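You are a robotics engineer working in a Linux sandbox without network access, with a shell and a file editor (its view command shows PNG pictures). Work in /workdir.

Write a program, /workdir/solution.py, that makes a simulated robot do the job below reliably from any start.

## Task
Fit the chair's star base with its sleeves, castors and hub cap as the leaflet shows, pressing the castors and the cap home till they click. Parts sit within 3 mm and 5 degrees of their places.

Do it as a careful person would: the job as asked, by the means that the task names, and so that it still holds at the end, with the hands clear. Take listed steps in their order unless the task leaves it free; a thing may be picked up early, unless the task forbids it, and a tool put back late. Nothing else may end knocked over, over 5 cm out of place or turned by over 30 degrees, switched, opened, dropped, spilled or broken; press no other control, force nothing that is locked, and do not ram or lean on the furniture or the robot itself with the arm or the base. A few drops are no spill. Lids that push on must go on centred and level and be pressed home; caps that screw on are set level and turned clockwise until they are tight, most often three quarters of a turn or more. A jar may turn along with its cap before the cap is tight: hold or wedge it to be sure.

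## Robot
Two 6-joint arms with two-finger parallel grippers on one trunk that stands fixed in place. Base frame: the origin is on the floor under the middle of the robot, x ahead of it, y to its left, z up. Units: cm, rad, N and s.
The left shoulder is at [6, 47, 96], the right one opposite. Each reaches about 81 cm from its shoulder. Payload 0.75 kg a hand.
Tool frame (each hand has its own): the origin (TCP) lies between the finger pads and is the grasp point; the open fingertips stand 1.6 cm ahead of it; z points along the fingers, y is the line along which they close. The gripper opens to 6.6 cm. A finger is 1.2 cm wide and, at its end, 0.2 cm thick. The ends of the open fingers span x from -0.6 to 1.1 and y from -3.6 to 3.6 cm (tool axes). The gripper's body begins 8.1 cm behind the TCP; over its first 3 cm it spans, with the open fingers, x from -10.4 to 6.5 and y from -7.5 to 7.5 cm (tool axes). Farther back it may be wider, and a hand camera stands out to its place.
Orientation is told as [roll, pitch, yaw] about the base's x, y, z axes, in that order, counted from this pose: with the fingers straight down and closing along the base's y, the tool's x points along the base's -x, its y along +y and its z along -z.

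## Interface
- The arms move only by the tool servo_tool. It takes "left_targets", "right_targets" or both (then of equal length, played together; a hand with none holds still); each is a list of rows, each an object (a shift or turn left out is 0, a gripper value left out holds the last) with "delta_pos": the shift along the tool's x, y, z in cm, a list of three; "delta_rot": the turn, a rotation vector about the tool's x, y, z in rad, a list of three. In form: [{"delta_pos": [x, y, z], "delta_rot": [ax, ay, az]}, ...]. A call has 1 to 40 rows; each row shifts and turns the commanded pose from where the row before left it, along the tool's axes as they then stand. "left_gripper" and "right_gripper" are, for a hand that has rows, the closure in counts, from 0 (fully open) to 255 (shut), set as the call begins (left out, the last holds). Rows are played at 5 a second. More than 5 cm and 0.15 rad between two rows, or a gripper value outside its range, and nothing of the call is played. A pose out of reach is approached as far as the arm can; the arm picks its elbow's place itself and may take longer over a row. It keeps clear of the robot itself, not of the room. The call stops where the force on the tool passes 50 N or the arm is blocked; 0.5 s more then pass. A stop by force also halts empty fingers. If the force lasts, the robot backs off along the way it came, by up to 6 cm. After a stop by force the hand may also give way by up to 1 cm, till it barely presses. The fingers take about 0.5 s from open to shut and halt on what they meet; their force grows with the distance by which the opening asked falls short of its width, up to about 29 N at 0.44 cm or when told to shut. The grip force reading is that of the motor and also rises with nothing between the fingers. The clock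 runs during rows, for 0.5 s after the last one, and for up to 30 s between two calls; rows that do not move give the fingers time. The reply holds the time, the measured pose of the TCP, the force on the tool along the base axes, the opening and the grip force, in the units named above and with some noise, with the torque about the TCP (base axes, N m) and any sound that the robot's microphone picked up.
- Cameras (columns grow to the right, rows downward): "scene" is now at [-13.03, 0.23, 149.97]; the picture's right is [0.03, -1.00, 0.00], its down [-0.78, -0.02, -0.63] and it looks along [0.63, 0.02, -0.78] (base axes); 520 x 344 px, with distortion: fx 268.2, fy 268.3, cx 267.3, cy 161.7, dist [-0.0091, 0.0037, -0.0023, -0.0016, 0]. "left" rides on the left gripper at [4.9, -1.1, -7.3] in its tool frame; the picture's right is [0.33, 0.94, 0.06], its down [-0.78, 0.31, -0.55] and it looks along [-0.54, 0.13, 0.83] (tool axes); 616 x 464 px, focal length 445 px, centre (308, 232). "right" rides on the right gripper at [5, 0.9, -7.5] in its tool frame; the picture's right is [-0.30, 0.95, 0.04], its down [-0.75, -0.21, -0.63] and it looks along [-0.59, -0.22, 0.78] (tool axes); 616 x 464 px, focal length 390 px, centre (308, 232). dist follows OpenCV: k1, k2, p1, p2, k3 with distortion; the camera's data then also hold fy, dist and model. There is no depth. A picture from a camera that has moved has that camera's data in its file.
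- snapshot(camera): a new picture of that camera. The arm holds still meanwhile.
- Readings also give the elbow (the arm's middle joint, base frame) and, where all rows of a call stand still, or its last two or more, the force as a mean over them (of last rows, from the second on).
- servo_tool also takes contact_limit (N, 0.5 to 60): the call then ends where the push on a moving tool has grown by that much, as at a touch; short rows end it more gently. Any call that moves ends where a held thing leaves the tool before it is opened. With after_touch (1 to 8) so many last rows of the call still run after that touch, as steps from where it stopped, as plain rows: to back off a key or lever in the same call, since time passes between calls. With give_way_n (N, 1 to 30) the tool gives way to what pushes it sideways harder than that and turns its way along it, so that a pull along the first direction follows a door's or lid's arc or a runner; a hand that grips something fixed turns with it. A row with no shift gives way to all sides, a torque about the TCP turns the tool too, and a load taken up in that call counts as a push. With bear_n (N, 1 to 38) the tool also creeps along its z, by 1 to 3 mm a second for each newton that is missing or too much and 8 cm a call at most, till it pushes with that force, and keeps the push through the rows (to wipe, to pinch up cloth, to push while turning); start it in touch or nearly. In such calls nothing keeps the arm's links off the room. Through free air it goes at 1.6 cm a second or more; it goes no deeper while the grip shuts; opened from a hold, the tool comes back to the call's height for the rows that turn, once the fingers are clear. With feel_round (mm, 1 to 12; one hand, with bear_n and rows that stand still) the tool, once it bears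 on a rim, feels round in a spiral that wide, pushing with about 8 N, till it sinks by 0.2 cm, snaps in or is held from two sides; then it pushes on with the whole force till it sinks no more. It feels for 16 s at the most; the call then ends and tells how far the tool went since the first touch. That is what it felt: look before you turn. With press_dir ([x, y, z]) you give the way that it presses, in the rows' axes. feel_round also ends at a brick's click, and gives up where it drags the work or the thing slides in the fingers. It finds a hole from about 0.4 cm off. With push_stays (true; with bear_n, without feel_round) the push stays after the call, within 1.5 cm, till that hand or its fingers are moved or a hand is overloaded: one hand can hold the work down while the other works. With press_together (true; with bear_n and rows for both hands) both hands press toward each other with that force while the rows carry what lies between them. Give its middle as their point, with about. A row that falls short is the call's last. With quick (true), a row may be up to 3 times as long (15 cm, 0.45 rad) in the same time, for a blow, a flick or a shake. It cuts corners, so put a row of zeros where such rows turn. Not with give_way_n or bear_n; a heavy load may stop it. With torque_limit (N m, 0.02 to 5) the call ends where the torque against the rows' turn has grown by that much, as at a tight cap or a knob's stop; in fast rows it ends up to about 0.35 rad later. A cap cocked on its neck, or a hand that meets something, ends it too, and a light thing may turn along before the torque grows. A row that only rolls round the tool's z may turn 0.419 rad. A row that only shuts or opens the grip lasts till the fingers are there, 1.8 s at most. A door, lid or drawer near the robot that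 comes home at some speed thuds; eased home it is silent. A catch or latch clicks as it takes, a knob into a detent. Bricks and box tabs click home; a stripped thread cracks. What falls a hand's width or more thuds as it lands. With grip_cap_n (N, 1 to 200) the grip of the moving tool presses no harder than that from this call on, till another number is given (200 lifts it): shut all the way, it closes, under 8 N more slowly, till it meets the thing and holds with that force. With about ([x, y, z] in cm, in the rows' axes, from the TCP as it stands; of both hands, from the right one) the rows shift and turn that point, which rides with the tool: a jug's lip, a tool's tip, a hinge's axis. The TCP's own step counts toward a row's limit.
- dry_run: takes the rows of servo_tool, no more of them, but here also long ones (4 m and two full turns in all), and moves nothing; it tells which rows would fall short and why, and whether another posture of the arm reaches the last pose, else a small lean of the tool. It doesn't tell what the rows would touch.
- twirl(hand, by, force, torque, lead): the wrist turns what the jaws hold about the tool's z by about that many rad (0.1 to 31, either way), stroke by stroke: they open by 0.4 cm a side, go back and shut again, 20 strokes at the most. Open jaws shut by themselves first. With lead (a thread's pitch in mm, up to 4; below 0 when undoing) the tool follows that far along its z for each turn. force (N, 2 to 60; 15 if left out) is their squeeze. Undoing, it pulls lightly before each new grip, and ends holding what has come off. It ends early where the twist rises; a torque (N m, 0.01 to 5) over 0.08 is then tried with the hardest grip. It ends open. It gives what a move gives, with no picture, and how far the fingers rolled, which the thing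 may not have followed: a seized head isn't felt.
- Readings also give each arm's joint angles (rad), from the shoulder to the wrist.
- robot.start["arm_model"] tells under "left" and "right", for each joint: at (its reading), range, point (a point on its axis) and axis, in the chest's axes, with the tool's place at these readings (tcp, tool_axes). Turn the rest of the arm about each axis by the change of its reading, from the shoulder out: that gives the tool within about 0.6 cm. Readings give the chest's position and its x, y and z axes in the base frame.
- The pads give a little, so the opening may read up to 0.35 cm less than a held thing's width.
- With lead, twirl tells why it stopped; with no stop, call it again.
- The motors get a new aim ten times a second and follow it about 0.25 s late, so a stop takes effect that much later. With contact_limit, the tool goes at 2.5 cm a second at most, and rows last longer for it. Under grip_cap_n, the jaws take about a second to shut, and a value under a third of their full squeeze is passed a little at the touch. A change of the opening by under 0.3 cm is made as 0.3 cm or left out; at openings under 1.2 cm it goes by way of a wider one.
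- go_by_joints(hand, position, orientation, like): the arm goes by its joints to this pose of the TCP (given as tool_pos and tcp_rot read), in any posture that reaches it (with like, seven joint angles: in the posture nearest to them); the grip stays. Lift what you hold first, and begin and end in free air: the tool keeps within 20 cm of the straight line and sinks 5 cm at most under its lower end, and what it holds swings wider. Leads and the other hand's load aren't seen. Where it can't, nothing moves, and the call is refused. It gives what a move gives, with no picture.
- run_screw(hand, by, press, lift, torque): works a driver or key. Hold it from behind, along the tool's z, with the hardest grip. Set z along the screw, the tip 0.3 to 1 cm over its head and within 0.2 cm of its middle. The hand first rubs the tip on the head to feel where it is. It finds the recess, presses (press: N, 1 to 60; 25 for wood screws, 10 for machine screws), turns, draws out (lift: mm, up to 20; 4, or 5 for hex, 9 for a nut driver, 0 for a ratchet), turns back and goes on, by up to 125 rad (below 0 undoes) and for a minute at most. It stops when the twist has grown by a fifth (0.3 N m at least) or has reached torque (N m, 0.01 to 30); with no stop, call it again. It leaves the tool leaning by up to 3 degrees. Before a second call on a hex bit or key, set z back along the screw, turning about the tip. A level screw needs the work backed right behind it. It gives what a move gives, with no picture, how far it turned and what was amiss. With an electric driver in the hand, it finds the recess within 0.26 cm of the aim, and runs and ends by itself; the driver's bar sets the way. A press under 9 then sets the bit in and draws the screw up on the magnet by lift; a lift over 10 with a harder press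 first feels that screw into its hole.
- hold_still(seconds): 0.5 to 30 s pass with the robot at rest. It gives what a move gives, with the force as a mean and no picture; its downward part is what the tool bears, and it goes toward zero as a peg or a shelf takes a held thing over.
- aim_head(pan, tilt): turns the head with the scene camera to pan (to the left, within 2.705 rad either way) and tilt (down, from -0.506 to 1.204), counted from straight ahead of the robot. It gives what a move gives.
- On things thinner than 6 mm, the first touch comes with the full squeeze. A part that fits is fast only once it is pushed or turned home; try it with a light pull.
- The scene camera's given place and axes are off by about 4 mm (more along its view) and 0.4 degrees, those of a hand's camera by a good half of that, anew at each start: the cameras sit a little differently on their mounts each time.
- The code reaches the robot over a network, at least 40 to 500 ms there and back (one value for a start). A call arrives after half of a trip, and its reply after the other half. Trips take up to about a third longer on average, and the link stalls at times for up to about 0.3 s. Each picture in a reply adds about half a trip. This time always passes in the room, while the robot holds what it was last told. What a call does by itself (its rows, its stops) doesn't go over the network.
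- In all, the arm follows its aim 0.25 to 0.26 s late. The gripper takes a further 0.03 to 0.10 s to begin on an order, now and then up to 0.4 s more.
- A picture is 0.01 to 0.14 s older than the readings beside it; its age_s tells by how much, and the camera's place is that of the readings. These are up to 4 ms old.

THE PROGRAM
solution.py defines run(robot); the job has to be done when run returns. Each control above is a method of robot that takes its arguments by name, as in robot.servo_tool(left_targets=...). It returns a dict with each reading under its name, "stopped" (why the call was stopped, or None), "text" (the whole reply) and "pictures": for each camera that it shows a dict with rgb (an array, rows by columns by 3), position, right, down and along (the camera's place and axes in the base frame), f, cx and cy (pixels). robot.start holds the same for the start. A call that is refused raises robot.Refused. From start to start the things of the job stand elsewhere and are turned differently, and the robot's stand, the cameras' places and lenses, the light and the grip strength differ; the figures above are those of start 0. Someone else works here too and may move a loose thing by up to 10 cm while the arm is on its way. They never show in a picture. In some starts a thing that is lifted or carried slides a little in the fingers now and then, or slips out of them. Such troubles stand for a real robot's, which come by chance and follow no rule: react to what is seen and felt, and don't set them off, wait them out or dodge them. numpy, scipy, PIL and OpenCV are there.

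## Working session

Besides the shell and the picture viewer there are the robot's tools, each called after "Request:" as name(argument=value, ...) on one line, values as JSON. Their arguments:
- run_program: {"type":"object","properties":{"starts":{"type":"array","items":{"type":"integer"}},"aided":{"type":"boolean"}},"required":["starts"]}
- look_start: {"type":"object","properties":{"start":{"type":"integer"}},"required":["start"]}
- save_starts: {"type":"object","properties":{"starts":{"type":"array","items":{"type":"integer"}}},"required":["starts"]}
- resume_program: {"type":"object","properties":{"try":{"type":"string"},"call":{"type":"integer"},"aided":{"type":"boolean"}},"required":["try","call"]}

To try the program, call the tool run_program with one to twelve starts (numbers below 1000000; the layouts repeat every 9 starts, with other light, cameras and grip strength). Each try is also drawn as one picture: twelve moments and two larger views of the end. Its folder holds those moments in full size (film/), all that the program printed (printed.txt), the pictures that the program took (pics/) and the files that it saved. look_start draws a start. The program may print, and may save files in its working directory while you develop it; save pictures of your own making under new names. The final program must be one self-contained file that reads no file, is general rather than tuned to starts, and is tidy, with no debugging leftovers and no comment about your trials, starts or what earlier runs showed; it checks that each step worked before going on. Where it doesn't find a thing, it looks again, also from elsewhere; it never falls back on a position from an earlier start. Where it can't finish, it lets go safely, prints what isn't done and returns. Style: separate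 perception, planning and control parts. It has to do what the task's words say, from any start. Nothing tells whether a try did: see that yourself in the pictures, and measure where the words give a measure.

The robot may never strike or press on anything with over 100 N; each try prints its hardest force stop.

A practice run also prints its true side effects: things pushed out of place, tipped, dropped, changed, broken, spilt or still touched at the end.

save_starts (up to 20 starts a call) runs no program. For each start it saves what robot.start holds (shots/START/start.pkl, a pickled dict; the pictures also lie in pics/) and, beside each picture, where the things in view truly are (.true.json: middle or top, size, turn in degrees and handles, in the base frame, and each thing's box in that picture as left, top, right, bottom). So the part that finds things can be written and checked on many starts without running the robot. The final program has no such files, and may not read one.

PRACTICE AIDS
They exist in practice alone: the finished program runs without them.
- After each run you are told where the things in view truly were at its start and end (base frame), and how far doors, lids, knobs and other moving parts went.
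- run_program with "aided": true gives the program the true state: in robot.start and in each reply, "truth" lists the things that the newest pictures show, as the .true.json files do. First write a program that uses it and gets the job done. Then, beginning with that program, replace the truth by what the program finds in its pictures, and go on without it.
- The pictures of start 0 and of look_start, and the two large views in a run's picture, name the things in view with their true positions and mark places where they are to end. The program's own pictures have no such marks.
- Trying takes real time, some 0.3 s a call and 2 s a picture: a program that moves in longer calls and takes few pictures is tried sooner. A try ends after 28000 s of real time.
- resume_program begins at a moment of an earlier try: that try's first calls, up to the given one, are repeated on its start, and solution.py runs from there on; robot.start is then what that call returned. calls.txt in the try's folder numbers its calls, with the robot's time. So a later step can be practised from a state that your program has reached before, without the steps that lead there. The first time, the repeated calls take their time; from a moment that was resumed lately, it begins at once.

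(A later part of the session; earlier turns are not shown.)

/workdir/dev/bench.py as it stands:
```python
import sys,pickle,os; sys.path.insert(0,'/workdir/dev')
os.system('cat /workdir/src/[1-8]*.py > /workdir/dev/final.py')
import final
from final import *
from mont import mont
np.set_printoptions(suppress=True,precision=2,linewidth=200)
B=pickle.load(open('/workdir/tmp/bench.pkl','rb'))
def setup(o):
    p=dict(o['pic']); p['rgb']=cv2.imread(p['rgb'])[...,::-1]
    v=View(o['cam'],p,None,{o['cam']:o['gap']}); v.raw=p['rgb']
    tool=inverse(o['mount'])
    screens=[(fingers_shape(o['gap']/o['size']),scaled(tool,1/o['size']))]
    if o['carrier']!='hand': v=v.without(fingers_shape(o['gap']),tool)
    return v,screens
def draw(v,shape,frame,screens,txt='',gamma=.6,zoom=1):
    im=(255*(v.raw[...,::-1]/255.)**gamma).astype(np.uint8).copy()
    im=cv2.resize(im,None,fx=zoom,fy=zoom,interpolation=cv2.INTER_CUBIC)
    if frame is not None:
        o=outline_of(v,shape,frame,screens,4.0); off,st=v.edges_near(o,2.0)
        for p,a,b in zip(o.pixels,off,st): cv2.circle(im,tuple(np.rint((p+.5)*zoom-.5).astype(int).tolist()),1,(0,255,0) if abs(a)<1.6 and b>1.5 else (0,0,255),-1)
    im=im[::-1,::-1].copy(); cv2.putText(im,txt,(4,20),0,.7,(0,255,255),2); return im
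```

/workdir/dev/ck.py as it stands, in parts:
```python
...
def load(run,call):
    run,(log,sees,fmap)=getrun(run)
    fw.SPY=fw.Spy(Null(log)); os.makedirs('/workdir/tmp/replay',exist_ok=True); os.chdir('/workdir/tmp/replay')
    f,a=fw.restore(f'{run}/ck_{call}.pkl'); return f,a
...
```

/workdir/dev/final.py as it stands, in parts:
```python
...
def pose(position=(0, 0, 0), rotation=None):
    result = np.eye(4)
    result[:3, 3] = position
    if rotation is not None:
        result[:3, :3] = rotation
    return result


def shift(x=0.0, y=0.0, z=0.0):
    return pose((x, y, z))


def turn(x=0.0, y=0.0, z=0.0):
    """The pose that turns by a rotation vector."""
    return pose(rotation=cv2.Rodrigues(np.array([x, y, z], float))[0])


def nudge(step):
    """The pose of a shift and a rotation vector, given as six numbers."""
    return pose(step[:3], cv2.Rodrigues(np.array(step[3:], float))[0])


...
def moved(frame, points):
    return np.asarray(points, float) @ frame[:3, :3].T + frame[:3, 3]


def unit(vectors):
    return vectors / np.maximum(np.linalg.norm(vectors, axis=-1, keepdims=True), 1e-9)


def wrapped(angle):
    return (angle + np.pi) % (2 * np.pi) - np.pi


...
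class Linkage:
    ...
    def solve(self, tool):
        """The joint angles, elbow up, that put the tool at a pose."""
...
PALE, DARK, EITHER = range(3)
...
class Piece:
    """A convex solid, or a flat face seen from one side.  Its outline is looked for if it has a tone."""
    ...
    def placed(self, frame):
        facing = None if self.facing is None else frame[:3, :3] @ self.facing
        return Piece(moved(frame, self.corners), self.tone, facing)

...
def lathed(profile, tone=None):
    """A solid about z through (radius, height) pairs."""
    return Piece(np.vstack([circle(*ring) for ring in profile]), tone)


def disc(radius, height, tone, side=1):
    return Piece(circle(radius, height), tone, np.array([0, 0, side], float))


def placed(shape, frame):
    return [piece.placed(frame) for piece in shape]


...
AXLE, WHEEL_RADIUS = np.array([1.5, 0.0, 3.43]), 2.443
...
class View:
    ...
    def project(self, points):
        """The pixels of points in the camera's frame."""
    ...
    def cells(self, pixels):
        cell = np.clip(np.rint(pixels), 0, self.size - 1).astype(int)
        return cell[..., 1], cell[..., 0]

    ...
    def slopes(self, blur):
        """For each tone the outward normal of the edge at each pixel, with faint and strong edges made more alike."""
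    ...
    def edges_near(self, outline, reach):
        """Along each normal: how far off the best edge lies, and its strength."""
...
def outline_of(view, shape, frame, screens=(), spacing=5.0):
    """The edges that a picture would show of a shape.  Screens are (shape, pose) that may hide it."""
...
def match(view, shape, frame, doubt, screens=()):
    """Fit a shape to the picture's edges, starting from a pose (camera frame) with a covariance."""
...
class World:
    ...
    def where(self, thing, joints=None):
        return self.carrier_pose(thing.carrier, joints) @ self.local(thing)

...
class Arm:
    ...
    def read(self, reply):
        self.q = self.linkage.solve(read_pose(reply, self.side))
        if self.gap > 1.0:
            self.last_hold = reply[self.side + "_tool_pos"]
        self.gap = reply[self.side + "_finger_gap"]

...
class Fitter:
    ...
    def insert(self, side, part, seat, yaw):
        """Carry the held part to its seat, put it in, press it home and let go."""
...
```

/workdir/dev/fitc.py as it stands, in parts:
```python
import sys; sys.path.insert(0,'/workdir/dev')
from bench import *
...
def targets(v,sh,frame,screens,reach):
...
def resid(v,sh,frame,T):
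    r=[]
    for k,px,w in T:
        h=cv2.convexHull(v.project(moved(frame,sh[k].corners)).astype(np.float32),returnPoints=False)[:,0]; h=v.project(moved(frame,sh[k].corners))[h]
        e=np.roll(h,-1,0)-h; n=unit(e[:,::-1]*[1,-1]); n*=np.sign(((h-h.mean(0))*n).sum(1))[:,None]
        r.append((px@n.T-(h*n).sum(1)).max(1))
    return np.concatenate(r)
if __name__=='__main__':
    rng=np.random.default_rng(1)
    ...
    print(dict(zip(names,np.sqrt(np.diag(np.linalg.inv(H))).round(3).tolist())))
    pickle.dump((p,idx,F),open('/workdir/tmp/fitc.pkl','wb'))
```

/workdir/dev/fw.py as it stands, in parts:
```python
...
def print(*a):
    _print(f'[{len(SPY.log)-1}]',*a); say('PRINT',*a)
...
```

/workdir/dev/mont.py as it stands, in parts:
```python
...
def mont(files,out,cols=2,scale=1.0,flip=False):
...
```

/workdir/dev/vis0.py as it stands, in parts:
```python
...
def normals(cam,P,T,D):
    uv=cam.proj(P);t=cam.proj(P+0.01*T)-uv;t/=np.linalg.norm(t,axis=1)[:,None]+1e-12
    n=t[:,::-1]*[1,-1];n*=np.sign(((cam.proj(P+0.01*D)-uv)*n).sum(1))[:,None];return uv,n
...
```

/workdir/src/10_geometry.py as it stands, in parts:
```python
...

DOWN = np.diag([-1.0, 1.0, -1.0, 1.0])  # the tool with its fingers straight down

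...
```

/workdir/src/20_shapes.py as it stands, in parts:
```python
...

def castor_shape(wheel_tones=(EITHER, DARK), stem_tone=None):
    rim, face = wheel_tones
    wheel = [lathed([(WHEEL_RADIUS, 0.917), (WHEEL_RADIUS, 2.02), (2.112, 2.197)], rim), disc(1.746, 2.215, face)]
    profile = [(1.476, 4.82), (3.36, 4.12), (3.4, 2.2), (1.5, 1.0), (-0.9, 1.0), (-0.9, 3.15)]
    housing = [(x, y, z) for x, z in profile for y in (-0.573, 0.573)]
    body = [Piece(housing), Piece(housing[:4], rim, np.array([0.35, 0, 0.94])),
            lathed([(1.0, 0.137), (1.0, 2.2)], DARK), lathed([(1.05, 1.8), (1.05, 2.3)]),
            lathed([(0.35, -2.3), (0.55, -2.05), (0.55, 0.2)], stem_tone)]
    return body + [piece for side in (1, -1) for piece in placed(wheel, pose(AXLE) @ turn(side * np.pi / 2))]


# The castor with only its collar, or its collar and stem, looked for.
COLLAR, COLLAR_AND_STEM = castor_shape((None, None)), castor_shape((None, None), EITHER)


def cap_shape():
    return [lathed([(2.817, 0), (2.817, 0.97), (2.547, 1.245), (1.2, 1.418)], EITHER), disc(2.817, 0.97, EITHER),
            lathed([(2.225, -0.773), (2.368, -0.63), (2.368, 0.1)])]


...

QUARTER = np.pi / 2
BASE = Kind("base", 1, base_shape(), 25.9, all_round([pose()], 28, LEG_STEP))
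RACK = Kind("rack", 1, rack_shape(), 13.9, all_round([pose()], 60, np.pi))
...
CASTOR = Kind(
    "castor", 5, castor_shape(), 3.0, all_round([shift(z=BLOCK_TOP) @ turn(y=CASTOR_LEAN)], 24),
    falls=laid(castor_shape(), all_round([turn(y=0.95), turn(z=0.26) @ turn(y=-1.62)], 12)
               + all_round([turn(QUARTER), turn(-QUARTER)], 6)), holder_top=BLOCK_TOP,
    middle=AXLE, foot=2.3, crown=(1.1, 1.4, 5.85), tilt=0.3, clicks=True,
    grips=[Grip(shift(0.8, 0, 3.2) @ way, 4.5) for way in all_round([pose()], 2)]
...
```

View /workdir/tmp/m1.png

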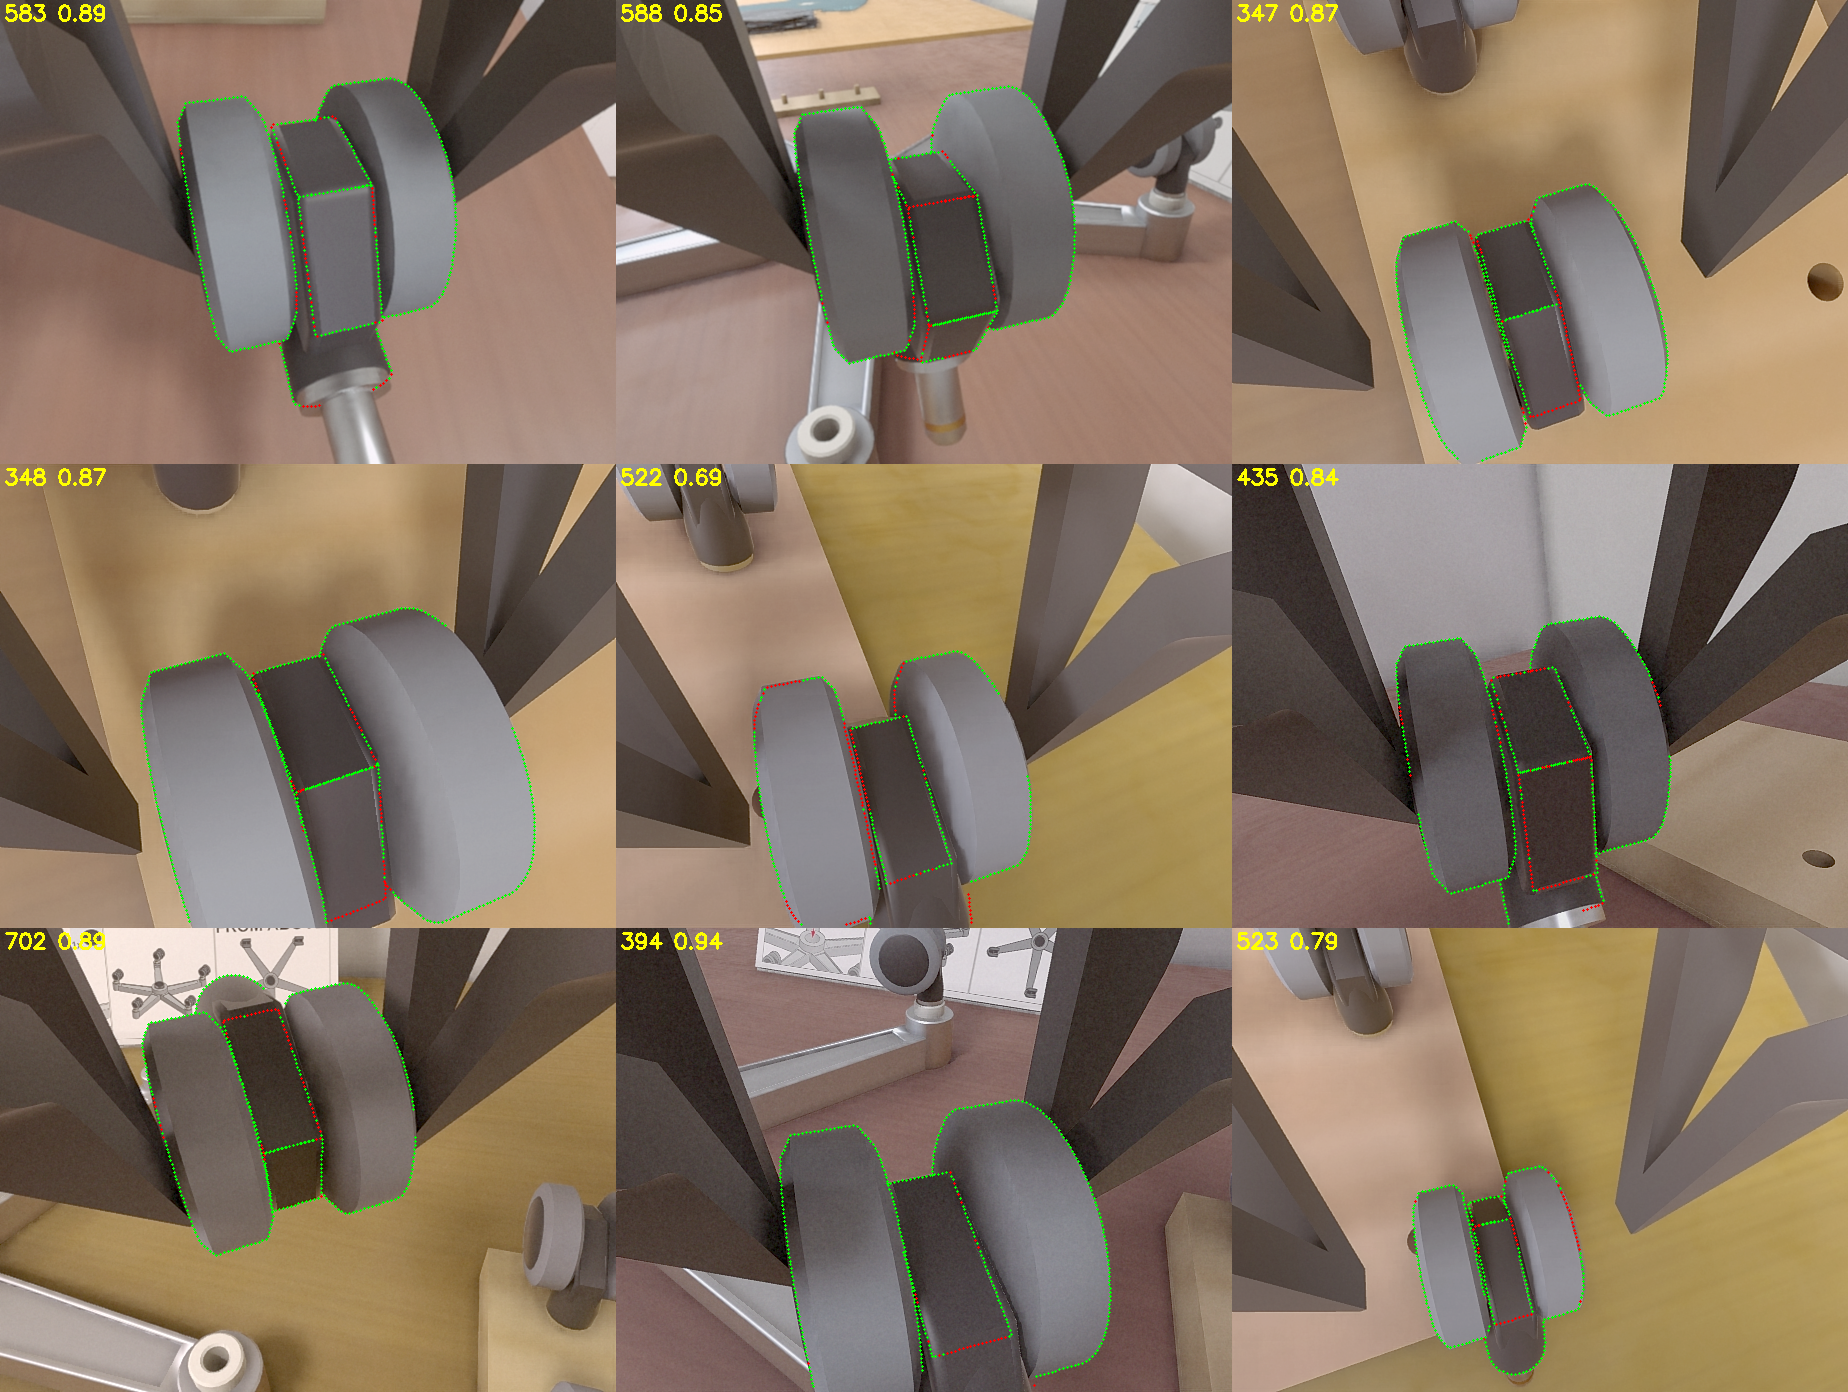

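```bash
cd /workdir && cat > dev/fitd.py <<'E'
import sys; sys.path.insert(0,'/workdir/dev')
from fitc import *
Q0=dict(x0=-.592,z0=2.666,x1=1.474,z1=4.788,x2=3.438,z2=4.069,x3=3.77,z3=2.12,x4=1.95,z4=.59,cr=1.005,cb=.15)
def shp(p,hw=.5):
    R=WHEEL_RADIUS; prof=[(p[f'x{k}'],p[f'z{k}']) for k in range(5)]
    wheel=[lathed([(2.14,.729),(R,.929),(R,2.006),(2.14,2.205)],EITHER),disc(1.751,2.21,DARK)]
    b=[Piece([(x,y,z) for x,z in prof+[(-.6,.8)] for y in (-.6,.6)]),lathed([(p['cr'],p['cb']),(p['cr'],2.2)],DARK),lathed([(1.05,1.8),(1.05,2.3)]),lathed([(0.35,-2.3),(0.55,-2.05),(0.55,0.2)])]
    rod=lathed([(.003,-hw),(.003,hw)],EITHER)
    b+=[rod.placed(shift(x,0,z)@turn(np.pi/2)) for x,z in prof]
    return b+[q for s in (1,-1) for q in placed(wheel,pose(AXLE)@turn(s*np.pi/2))]
A=np.eye(6); A[:3,3:]=np.cross(np.eye(3),AXLE)
def cov(*d): return A@np.diag(d)**2@A.T
if __name__=='__main__':
    _,idx,F=pickle.load(open('/workdir/tmp/fitc.pkl','rb')); idx=idx[::3]; F=F[::3]; p=dict(Q0); sh=shp(p)
    odd={583:(0,0),582:(0,0),581:(0,0),585:(0,0),586:(0,0),587:(0,0),588:(0,0),589:(0,0),590:(0,0),614:(0,0),591:(0,0),347:(np.pi,5.1),348:(np.pi,5.1),435:(np.pi,5.35),702:(np.pi,1.5),703:(np.pi,1.5),704:(np.pi,1.5),701:(np.pi,1.5),700:(np.pi,1.5)}
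    for i,(fl,sw) in odd.items():
        v,s=setup(B[i]); f=B[i]['frame']@nudge(B[i]['step'])@pose(AXLE)@turn(z=fl)@turn(y=sw)@pose(-AXLE); m=match(v,sh,f,cov(.1,.1,.1,.03,.15,.03),s); idx.append(i); F.append(f@nudge(m.step))
    S=[setup(B[i]) for i in idx]; names=list(p); wide=cov(.15,.15,.15,.03,.08,.03)
    for it,reach in enumerate((8,8,6,6,6,5,5,4,4,4,3,3,3,3,2.5,2.5,2,2)):
        sh=shp(p); shs=[shp({**p,n:p[n]+1e-3}) for n in names]
        if it in (4,9): F=[f@nudge(match(v,sh,f,wide,s).step) for (v,s),f in zip(S,F)]
        H=np.eye(len(names))/.2**2; g=-H@np.array([p[n]-Q0[n] for n in names]); keep=[]; sq=[]
        for (v,s),f in zip(S,F):
            T=targets(v,sh,f,s,reach); N=[]
            def res(sh,f):
                r=[]
                for k,px,w in T:
                    if sh[k].radius<.6:
                        a,b=v.project(moved(f,sh[k].middle+[[0,-.5,0],[0,.5,0]])); r.append((px-a)@unit((b-a)[::-1]*[1,-1]))
                    else: r.append(resid(v,sh,f,[(k,px,w)]))
                return np.concatenate(r)
            r=res(sh,f); w=np.concatenate([t[2] for t in T])/(1+(r*4/reach)**2)
            D=np.array([(res(x,f)-r)/1e-3 for x in shs]).T; C=np.array([(res(sh,f@nudge(e))-r)/1e-4 for e in 1e-4*np.eye(6)]).T
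            CC=np.linalg.inv(C.T@(C*w[:,None])+np.linalg.inv(wide)); AC=D.T@(C*w[:,None]); cr=C.T@(w*r)
            H+=D.T@(D*w[:,None])-AC@CC@AC.T; g+=-(D.T@(w*r))+AC@CC@cr; keep.append((CC,AC,cr)); sq.append(np.median(np.abs(r)))
        d=np.linalg.solve(H,g); p={n:p[n]+x for n,x in zip(names,d)}
        F=[f@nudge(-CC@(cr+AC.T@d)) for f,(CC,AC,cr) in zip(F,keep)]
        if it%3==2: print(it,round(np.mean(sq),3),{n:round(float(x),3) for n,x in p.items()},flush=True)
    pickle.dump((p,idx,F),open('/workdir/tmp/fitd.pkl','wb')); sh=shp(p)
    mont([draw(S[k][0],sh,F[k],S[k][1],str(idx[k])) for k in [idx.index(i) for i in (583,588,347,435,702,614,591)]+[0,5]],'/workdir/tmp/m1.png',3,.9)
E
python3 dev/fitd.py
```

```text
2 0.337 {'x0': -0.797, 'z0': 2.92, 'x1': 1.473, 'z1': 4.792, 'x2': 3.428, 'z2': 4.083, 'x3': 3.872, 'z3': 2.089, 'x4': 1.962, 'z4': 0.596, 'cr': 1.001, 'cb': 0.154}
5 0.245 {'x0': -0.834, 'z0': 2.966, 'x1': 1.47, 'z1': 4.793, 'x2': 3.429, 'z2': 4.082, 'x3': 3.868, 'z3': 2.087, 'x4': 1.959, 'z4': 0.596, 'cr': 1.002, 'cb': 0.157}
8 0.233 {'x0': -0.834, 'z0': 2.966, 'x1': 1.471, 'z1': 4.793, 'x2': 3.43, 'z2': 4.08, 'x3': 3.868, 'z3': 2.085, 'x4': 1.959, 'z4': 0.597, 'cr': 1.003, 'cb': 0.157}
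11 0.213 {'x0': -0.835, 'z0': 2.967, 'x1': 1.471, 'z1': 4.793, 'x2': 3.432, 'z2': 4.079, 'x3': 3.876, 'z3': 2.085, 'x4': 1.962, 'z4': 0.599, 'cr': 1.004, 'cb': 0.158}
14 0.208 {'x0': -0.835, 'z0': 2.968, 'x1': 1.472, 'z1': 4.793, 'x2': 3.432, 'z2': 4.077, 'x3': 3.881, 'z3': 2.086, 'x4': 1.962, 'z4': 0.599, 'cr': 1.005, 'cb': 0.158}
17 0.193 {'x0': -0.834, 'z0': 2.968, 'x1': 1.473, 'z1': 4.793, 'x2': 3.434, 'z2': 4.076, 'x3': 3.889, 'z3': 2.086, 'x4': 1.963, 'z4': 0.6, 'cr': 1.006, 'cb': 0.159}
```

View /workdir/tmp/m1.png

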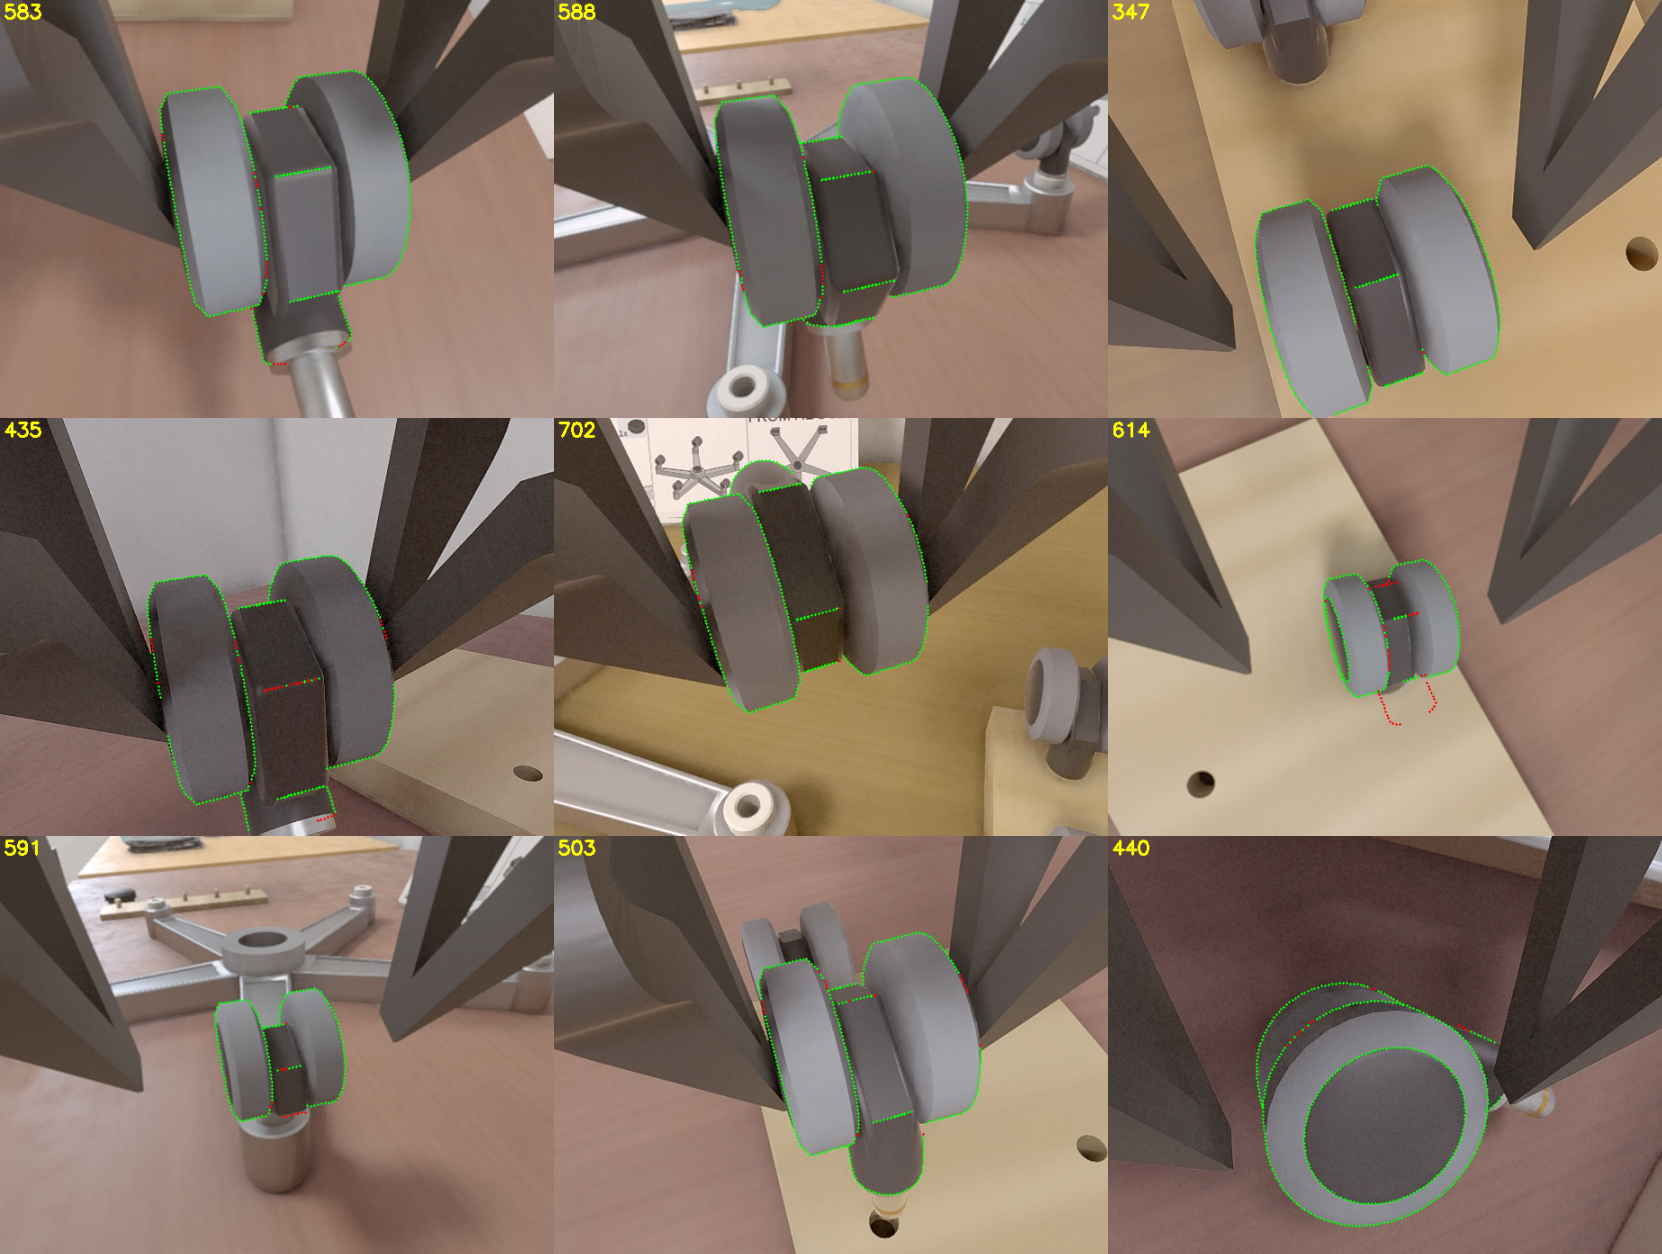

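```bash
cd /workdir && cp -r src tmp/src_v023 && cat dev/ed.py && python3 - <<'E'
import sys; sys.path.insert(0,'dev')
import re
p='src/20_shapes.py'; s=open(p).read()
a=s.index('def castor_shape'); b=s.index('def cap_shape')
s=s[:a]+'''def castor_shape(wheel_tones=(EITHER, DARK), stem_tone=None):
    rim, face = wheel_tones
    wheel = [lathed([(2.14, 0.729), (WHEEL_RADIUS, 0.929), (WHEEL_RADIUS, 2.006), (2.14, 2.205)], rim),
             disc(1.751, 2.21, face)]
    creases = [(-0.834, 2.968), (1.473, 4.793), (3.434, 4.076), (3.889, 2.086), (1.963, 0.6)]
    crease = lathed([(0.003, -0.5), (0.003, 0.5)], EITHER)
    housing = [Piece([(x, y, z) for x, z in creases + [(-0.6, 0.8)] for y in (-0.6, 0.6)])]
    housing += [crease.placed(shift(x, 0, z) @ turn(QUARTER)) for x, z in creases]
    shank = [lathed([(1.006, 0.159), (1.006, 2.2)], DARK), lathed([(1.05, 1.8), (1.05, 2.3)]),
             lathed([(0.35, -2.3), (0.55, -2.05), (0.55, 0.2)], stem_tone)]
    return housing + shank + [piece for side in (1, -1) for piece in placed(wheel, pose(AXLE) @ turn(side * QUARTER))]


# The castor with its wheels not looked for, and with or without its stem.
COLLAR, COLLAR_AND_STEM = castor_shape((None, None)), castor_shape((None, None), EITHER)


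'''+s[b:]
s=s.replace("QUARTER = np.pi / 2\n","").replace("turn(y=0.95)","turn(y=0.92)")
open(p,'w').write(s)
p='src/10_geometry.py'; s=open(p).read()
s=s.replace("DOWN = np.diag(","QUARTER = np.pi / 2\nDOWN = np.diag(")
open(p,'w').write(s)
E
cat > tmp/b10.py <<'E'
import sys,time; sys.path.insert(0,'/workdir/dev')
from fitd import *
cv2.setNumThreads(1)
part=int(sys.argv[1]); out={}
NC=[q for q in COLLAR_AND_STEM if q.radius>.6]
I=[i for i,o in enumerate(B) if o['carrier']!='base' and (o['run'][:3]>'020' and (o['carrier']=='table' or i%3==0))]
for i in I[part::2]:
    o=B[i]; v,s=setup(o); f=o['frame']@nudge(o['step']); m=match(v,CASTOR.shape,f,cov(.1,.1,.1,.03,.05,.03),s); f=f@nudge(m.step)
    if m.support<.6: continue
    W=[(fl,sw) for fl in (0,np.pi) for sw in np.arange(0,2*np.pi,.05)]; E=[]
    for fl,sw in W:
        g=f@pose(AXLE)@turn(z=fl)@turn(y=sw)@pose(-AXLE); ol=outline_of(v,COLLAR_AND_STEM,g,s,2.0)
        if not len(ol.points): E.append(np.zeros((3,4))); continue
        rows,cols=v.cells(ol.pixels); n=ol.normals@[1,-1j]; e=[]
        lk=[(v.slopes(b)[rows,cols,ol.tones]*n**(1+(ol.tones==EITHER))).real for b in (2.0,1.0)]
        off,st=v.edges_near(ol,4.0)
        grp=np.where(ol.tones==DARK,0,np.where(ol.points[:,2]<.3,1,2)); u=2*g[2,3]/v.focal[0]
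        E.append([[u*(grp==k).sum(),u*lk[0][grp==k].sum(),u*lk[1][grp==k].sum(),u*((abs(off)<2.5)&(st>1.5))[grp==k].sum()] for k in range(3)])
    out[i]=(f,m.support,np.array(W),np.array(E))
pickle.dump(out,open(f'/workdir/tmp/col{part}.pkl','wb'))
E
time (OMP_NUM_THREADS=1 python3 tmp/b10.py 0 & sleep 2; OMP_NUM_THREADS=1 python3 tmp/b10.py 1; wait)
```

```text
def sub(f,a,b):
    s=open(f).read(); assert a in s,(f,a); open(f,'w').write(s.replace(a,b))
def between(f,a,b,new):
    s=open(f).read(); i=s.index(a); j=s.index(b,i) if b else len(s); open(f,'w').write(s[:i]+new+s[j:])
G,H,V,B,P,C,L,J=['/workdir/src/'+n+'.py' for n in('10_geometry','20_shapes','30_vision','35_belief','50_planning','60_control','70_scout','80_job')]
real	2m3.723s
user	4m1.633s
sys	0m0.837s
```

```bash
cd /workdir && cat > tmp/b11.py <<'E'
import sys,time; sys.path.insert(0,'/workdir/dev')
from fitd import *
O={**pickle.load(open('/workdir/tmp/col0.pkl','rb')),**pickle.load(open('/workdir/tmp/col1.pkl','rb'))}
def way(w): return pose(AXLE)@turn(z=w[0])@turn(y=w[1])@pose(-AXLE)
R={'old':lambda E:(E[:,:2,1]-.25*E[:,:2,0]).sum(1),
   'new':lambda E:(E[:,:,1]-.25*E[:,:,0]).sum(1),
   'new.15':lambda E:(E[:,:,1]-.15*E[:,:,0]).sum(1),
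   'new.2':lambda E:(E[:,:,1]-.2*E[:,:,0]).sum(1),
   'b1':lambda E:(E[:,:,2]-.2*E[:,:,0]).sum(1),
   'met':lambda E:(E[:,:,3]-.7*E[:,:,0]).sum(1),}
if __name__=='__main__':
  for k,r in R.items():
    bad=[];mg=[]
    for i,(f,su,W,E) in sorted(O.items()):
        e=r(E); near=(W[:,0]==0)&(abs(wrapped(W[:,1]))<.2); d=e[near].max()-e[~near].max(); mg.append(d)
        if d<0: bad.append(f'{i}:{d:.1f}')
    print(k,len(O),len(bad),np.percentile(mg,[25,50]),' '.join(bad))
  ims=[]
  for i,(f,su,W,E) in sorted(O.items()):
    e=R['new.2'](E); near=(W[:,0]==0)&(abs(wrapped(W[:,1]))<.2); d=e[near].max()-e[~near].max()
    if d<0:
        v,s=setup(B[i]); g=f@way(W[e.argmax()]); im=draw(v,COLLAR_AND_STEM,g,s,''); c=v.size-1-v.project(moved(f,AXLE)); h=int(11*v.focal[0]/moved(f,AXLE)[2])
        im=cv2.resize(cv2.getRectSubPix(im,(h,h),tuple(map(float,c))),(230,230),interpolation=cv2.INTER_AREA); cv2.putText(im,f'{i} {d:.1f}',(4,16),0,.5,(0,255,255),2); ims.append(im)
  mont(ims,'/workdir/tmp/m1.png',8,1.0)
E
python3 tmp/b11.py
```

```text
old 299 87 [-0.03  0.5 ] 239:-1.4 247:-0.7 255:-1.1 263:-0.0 270:-1.6 271:-0.8 272:-0.1 279:-0.2 280:-0.3 288:-0.1 289:-0.3 297:-0.1 300:-0.2 302:-0.0 303:-0.3 311:-0.4 319:-0.8 320:-0.1 321:-0.0 327:-1.9 328:-0.1 329:-0.7 330:-0.2 337:-0.3 338:-0.1 347:-0.3 349:-0.8 350:-1.3 351:-0.5 358:-0.0 365:-0.3 366:-1.3 367:-0.0 369:-0.3 370:-0.0 377:-0.9 378:-0.0 381:-1.0 382:-0.0 389:-0.6 390:-0.0 391:-0.0 393:-0.0 411:-0.4 412:-0.1 414:-1.1 415:-0.0 430:-0.0 431:-1.0 432:-0.3 435:-0.9 443:-0.7 444:-0.3 457:-0.3 469:-1.0 482:-0.5 496:-1.8 511:-2.8 519:-0.0 521:-0.3 522:-0.1 530:-0.0 539:-0.2 540:-0.0 542:-1.4 543:-0.8 544:-0.6 556:-1.4 557:-0.9 558:-0.7 563:-0.1 581:-0.0 614:-3.3 620:-1.1 623:-0.2 624:-0.1 630:-1.2 633:-0.1 641:-1.0 644:-1.0 679:-0.3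 696:-0.3 697:-1.6 698:-2.6 699:-2.5 700:-2.7 702:-2.9
new 299 26 [1.58 2.56] 347:-4.9 348:-3.1 365:-2.2 389:-3.2 390:-1.9 391:-1.3 393:-1.2 429:-0.1 430:-0.0 431:-1.5 432:-1.0 435:-1.9 469:-1.5 511:-5.8 518:-0.3 521:-3.2 522:-4.9 542:-2.0 614:-6.0 695:-0.6 696:-5.2 697:-3.8 698:-4.8 699:-4.4 700:-4.7 702:-6.2
new.15 299 27 [1.48 2.59] 270:-0.1 347:-4.7 348:-3.2 365:-2.1 389:-3.6 390:-1.5 391:-1.1 393:-0.9 429:-0.2 430:-0.3 431:-1.8 432:-1.3 435:-2.0 469:-2.0 511:-5.8 518:-0.3 521:-2.1 522:-3.9 542:-2.3 614:-5.3 695:-0.8 696:-5.1 697:-3.7 698:-4.7 699:-4.1 700:-4.4 702:-5.9
new.2 299 26 [1.52 2.58] 347:-4.8 348:-3.2 365:-2.1 389:-3.4 390:-1.7 391:-1.2 393:-1.0 429:-0.2 430:-0.1 431:-1.6 432:-1.1 435:-2.0 469:-1.7 511:-5.8 518:-0.3 521:-2.6 522:-4.4 542:-2.2 614:-5.6 695:-0.7 696:-5.1 697:-3.8 698:-4.8 699:-4.2 700:-4.5 702:-6.0
b1 299 27 [1.79 2.64] 347:-4.6 348:-2.8 365:-1.3 389:-3.0 390:-1.5 391:-1.1 393:-1.1 399:-0.0 429:-0.3 430:-0.7 431:-1.3 432:-1.2 435:-1.6 469:-1.6 511:-5.8 518:-0.1 521:-3.1 522:-3.6 542:-1.5 614:-5.0 695:-0.4 696:-5.1 697:-4.2 698:-4.6 699:-3.2 700:-4.1 702:-5.5
met 299 29 [1.82 2.94] 347:-8.4 348:-3.1 365:-0.7 389:-2.1 390:-2.2 391:-2.5 393:-2.3 398:-0.4 399:-0.0 429:-2.0 430:-1.4 431:-3.5 432:-2.6 435:-3.1 469:-3.4 511:-7.6 518:-0.0 521:-5.8 522:-7.1 532:-0.6 542:-3.4 614:-9.7 695:-1.4 696:-6.2 697:-3.0 698:-6.7 699:-7.0 700:-8.8 702:-9.5
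```

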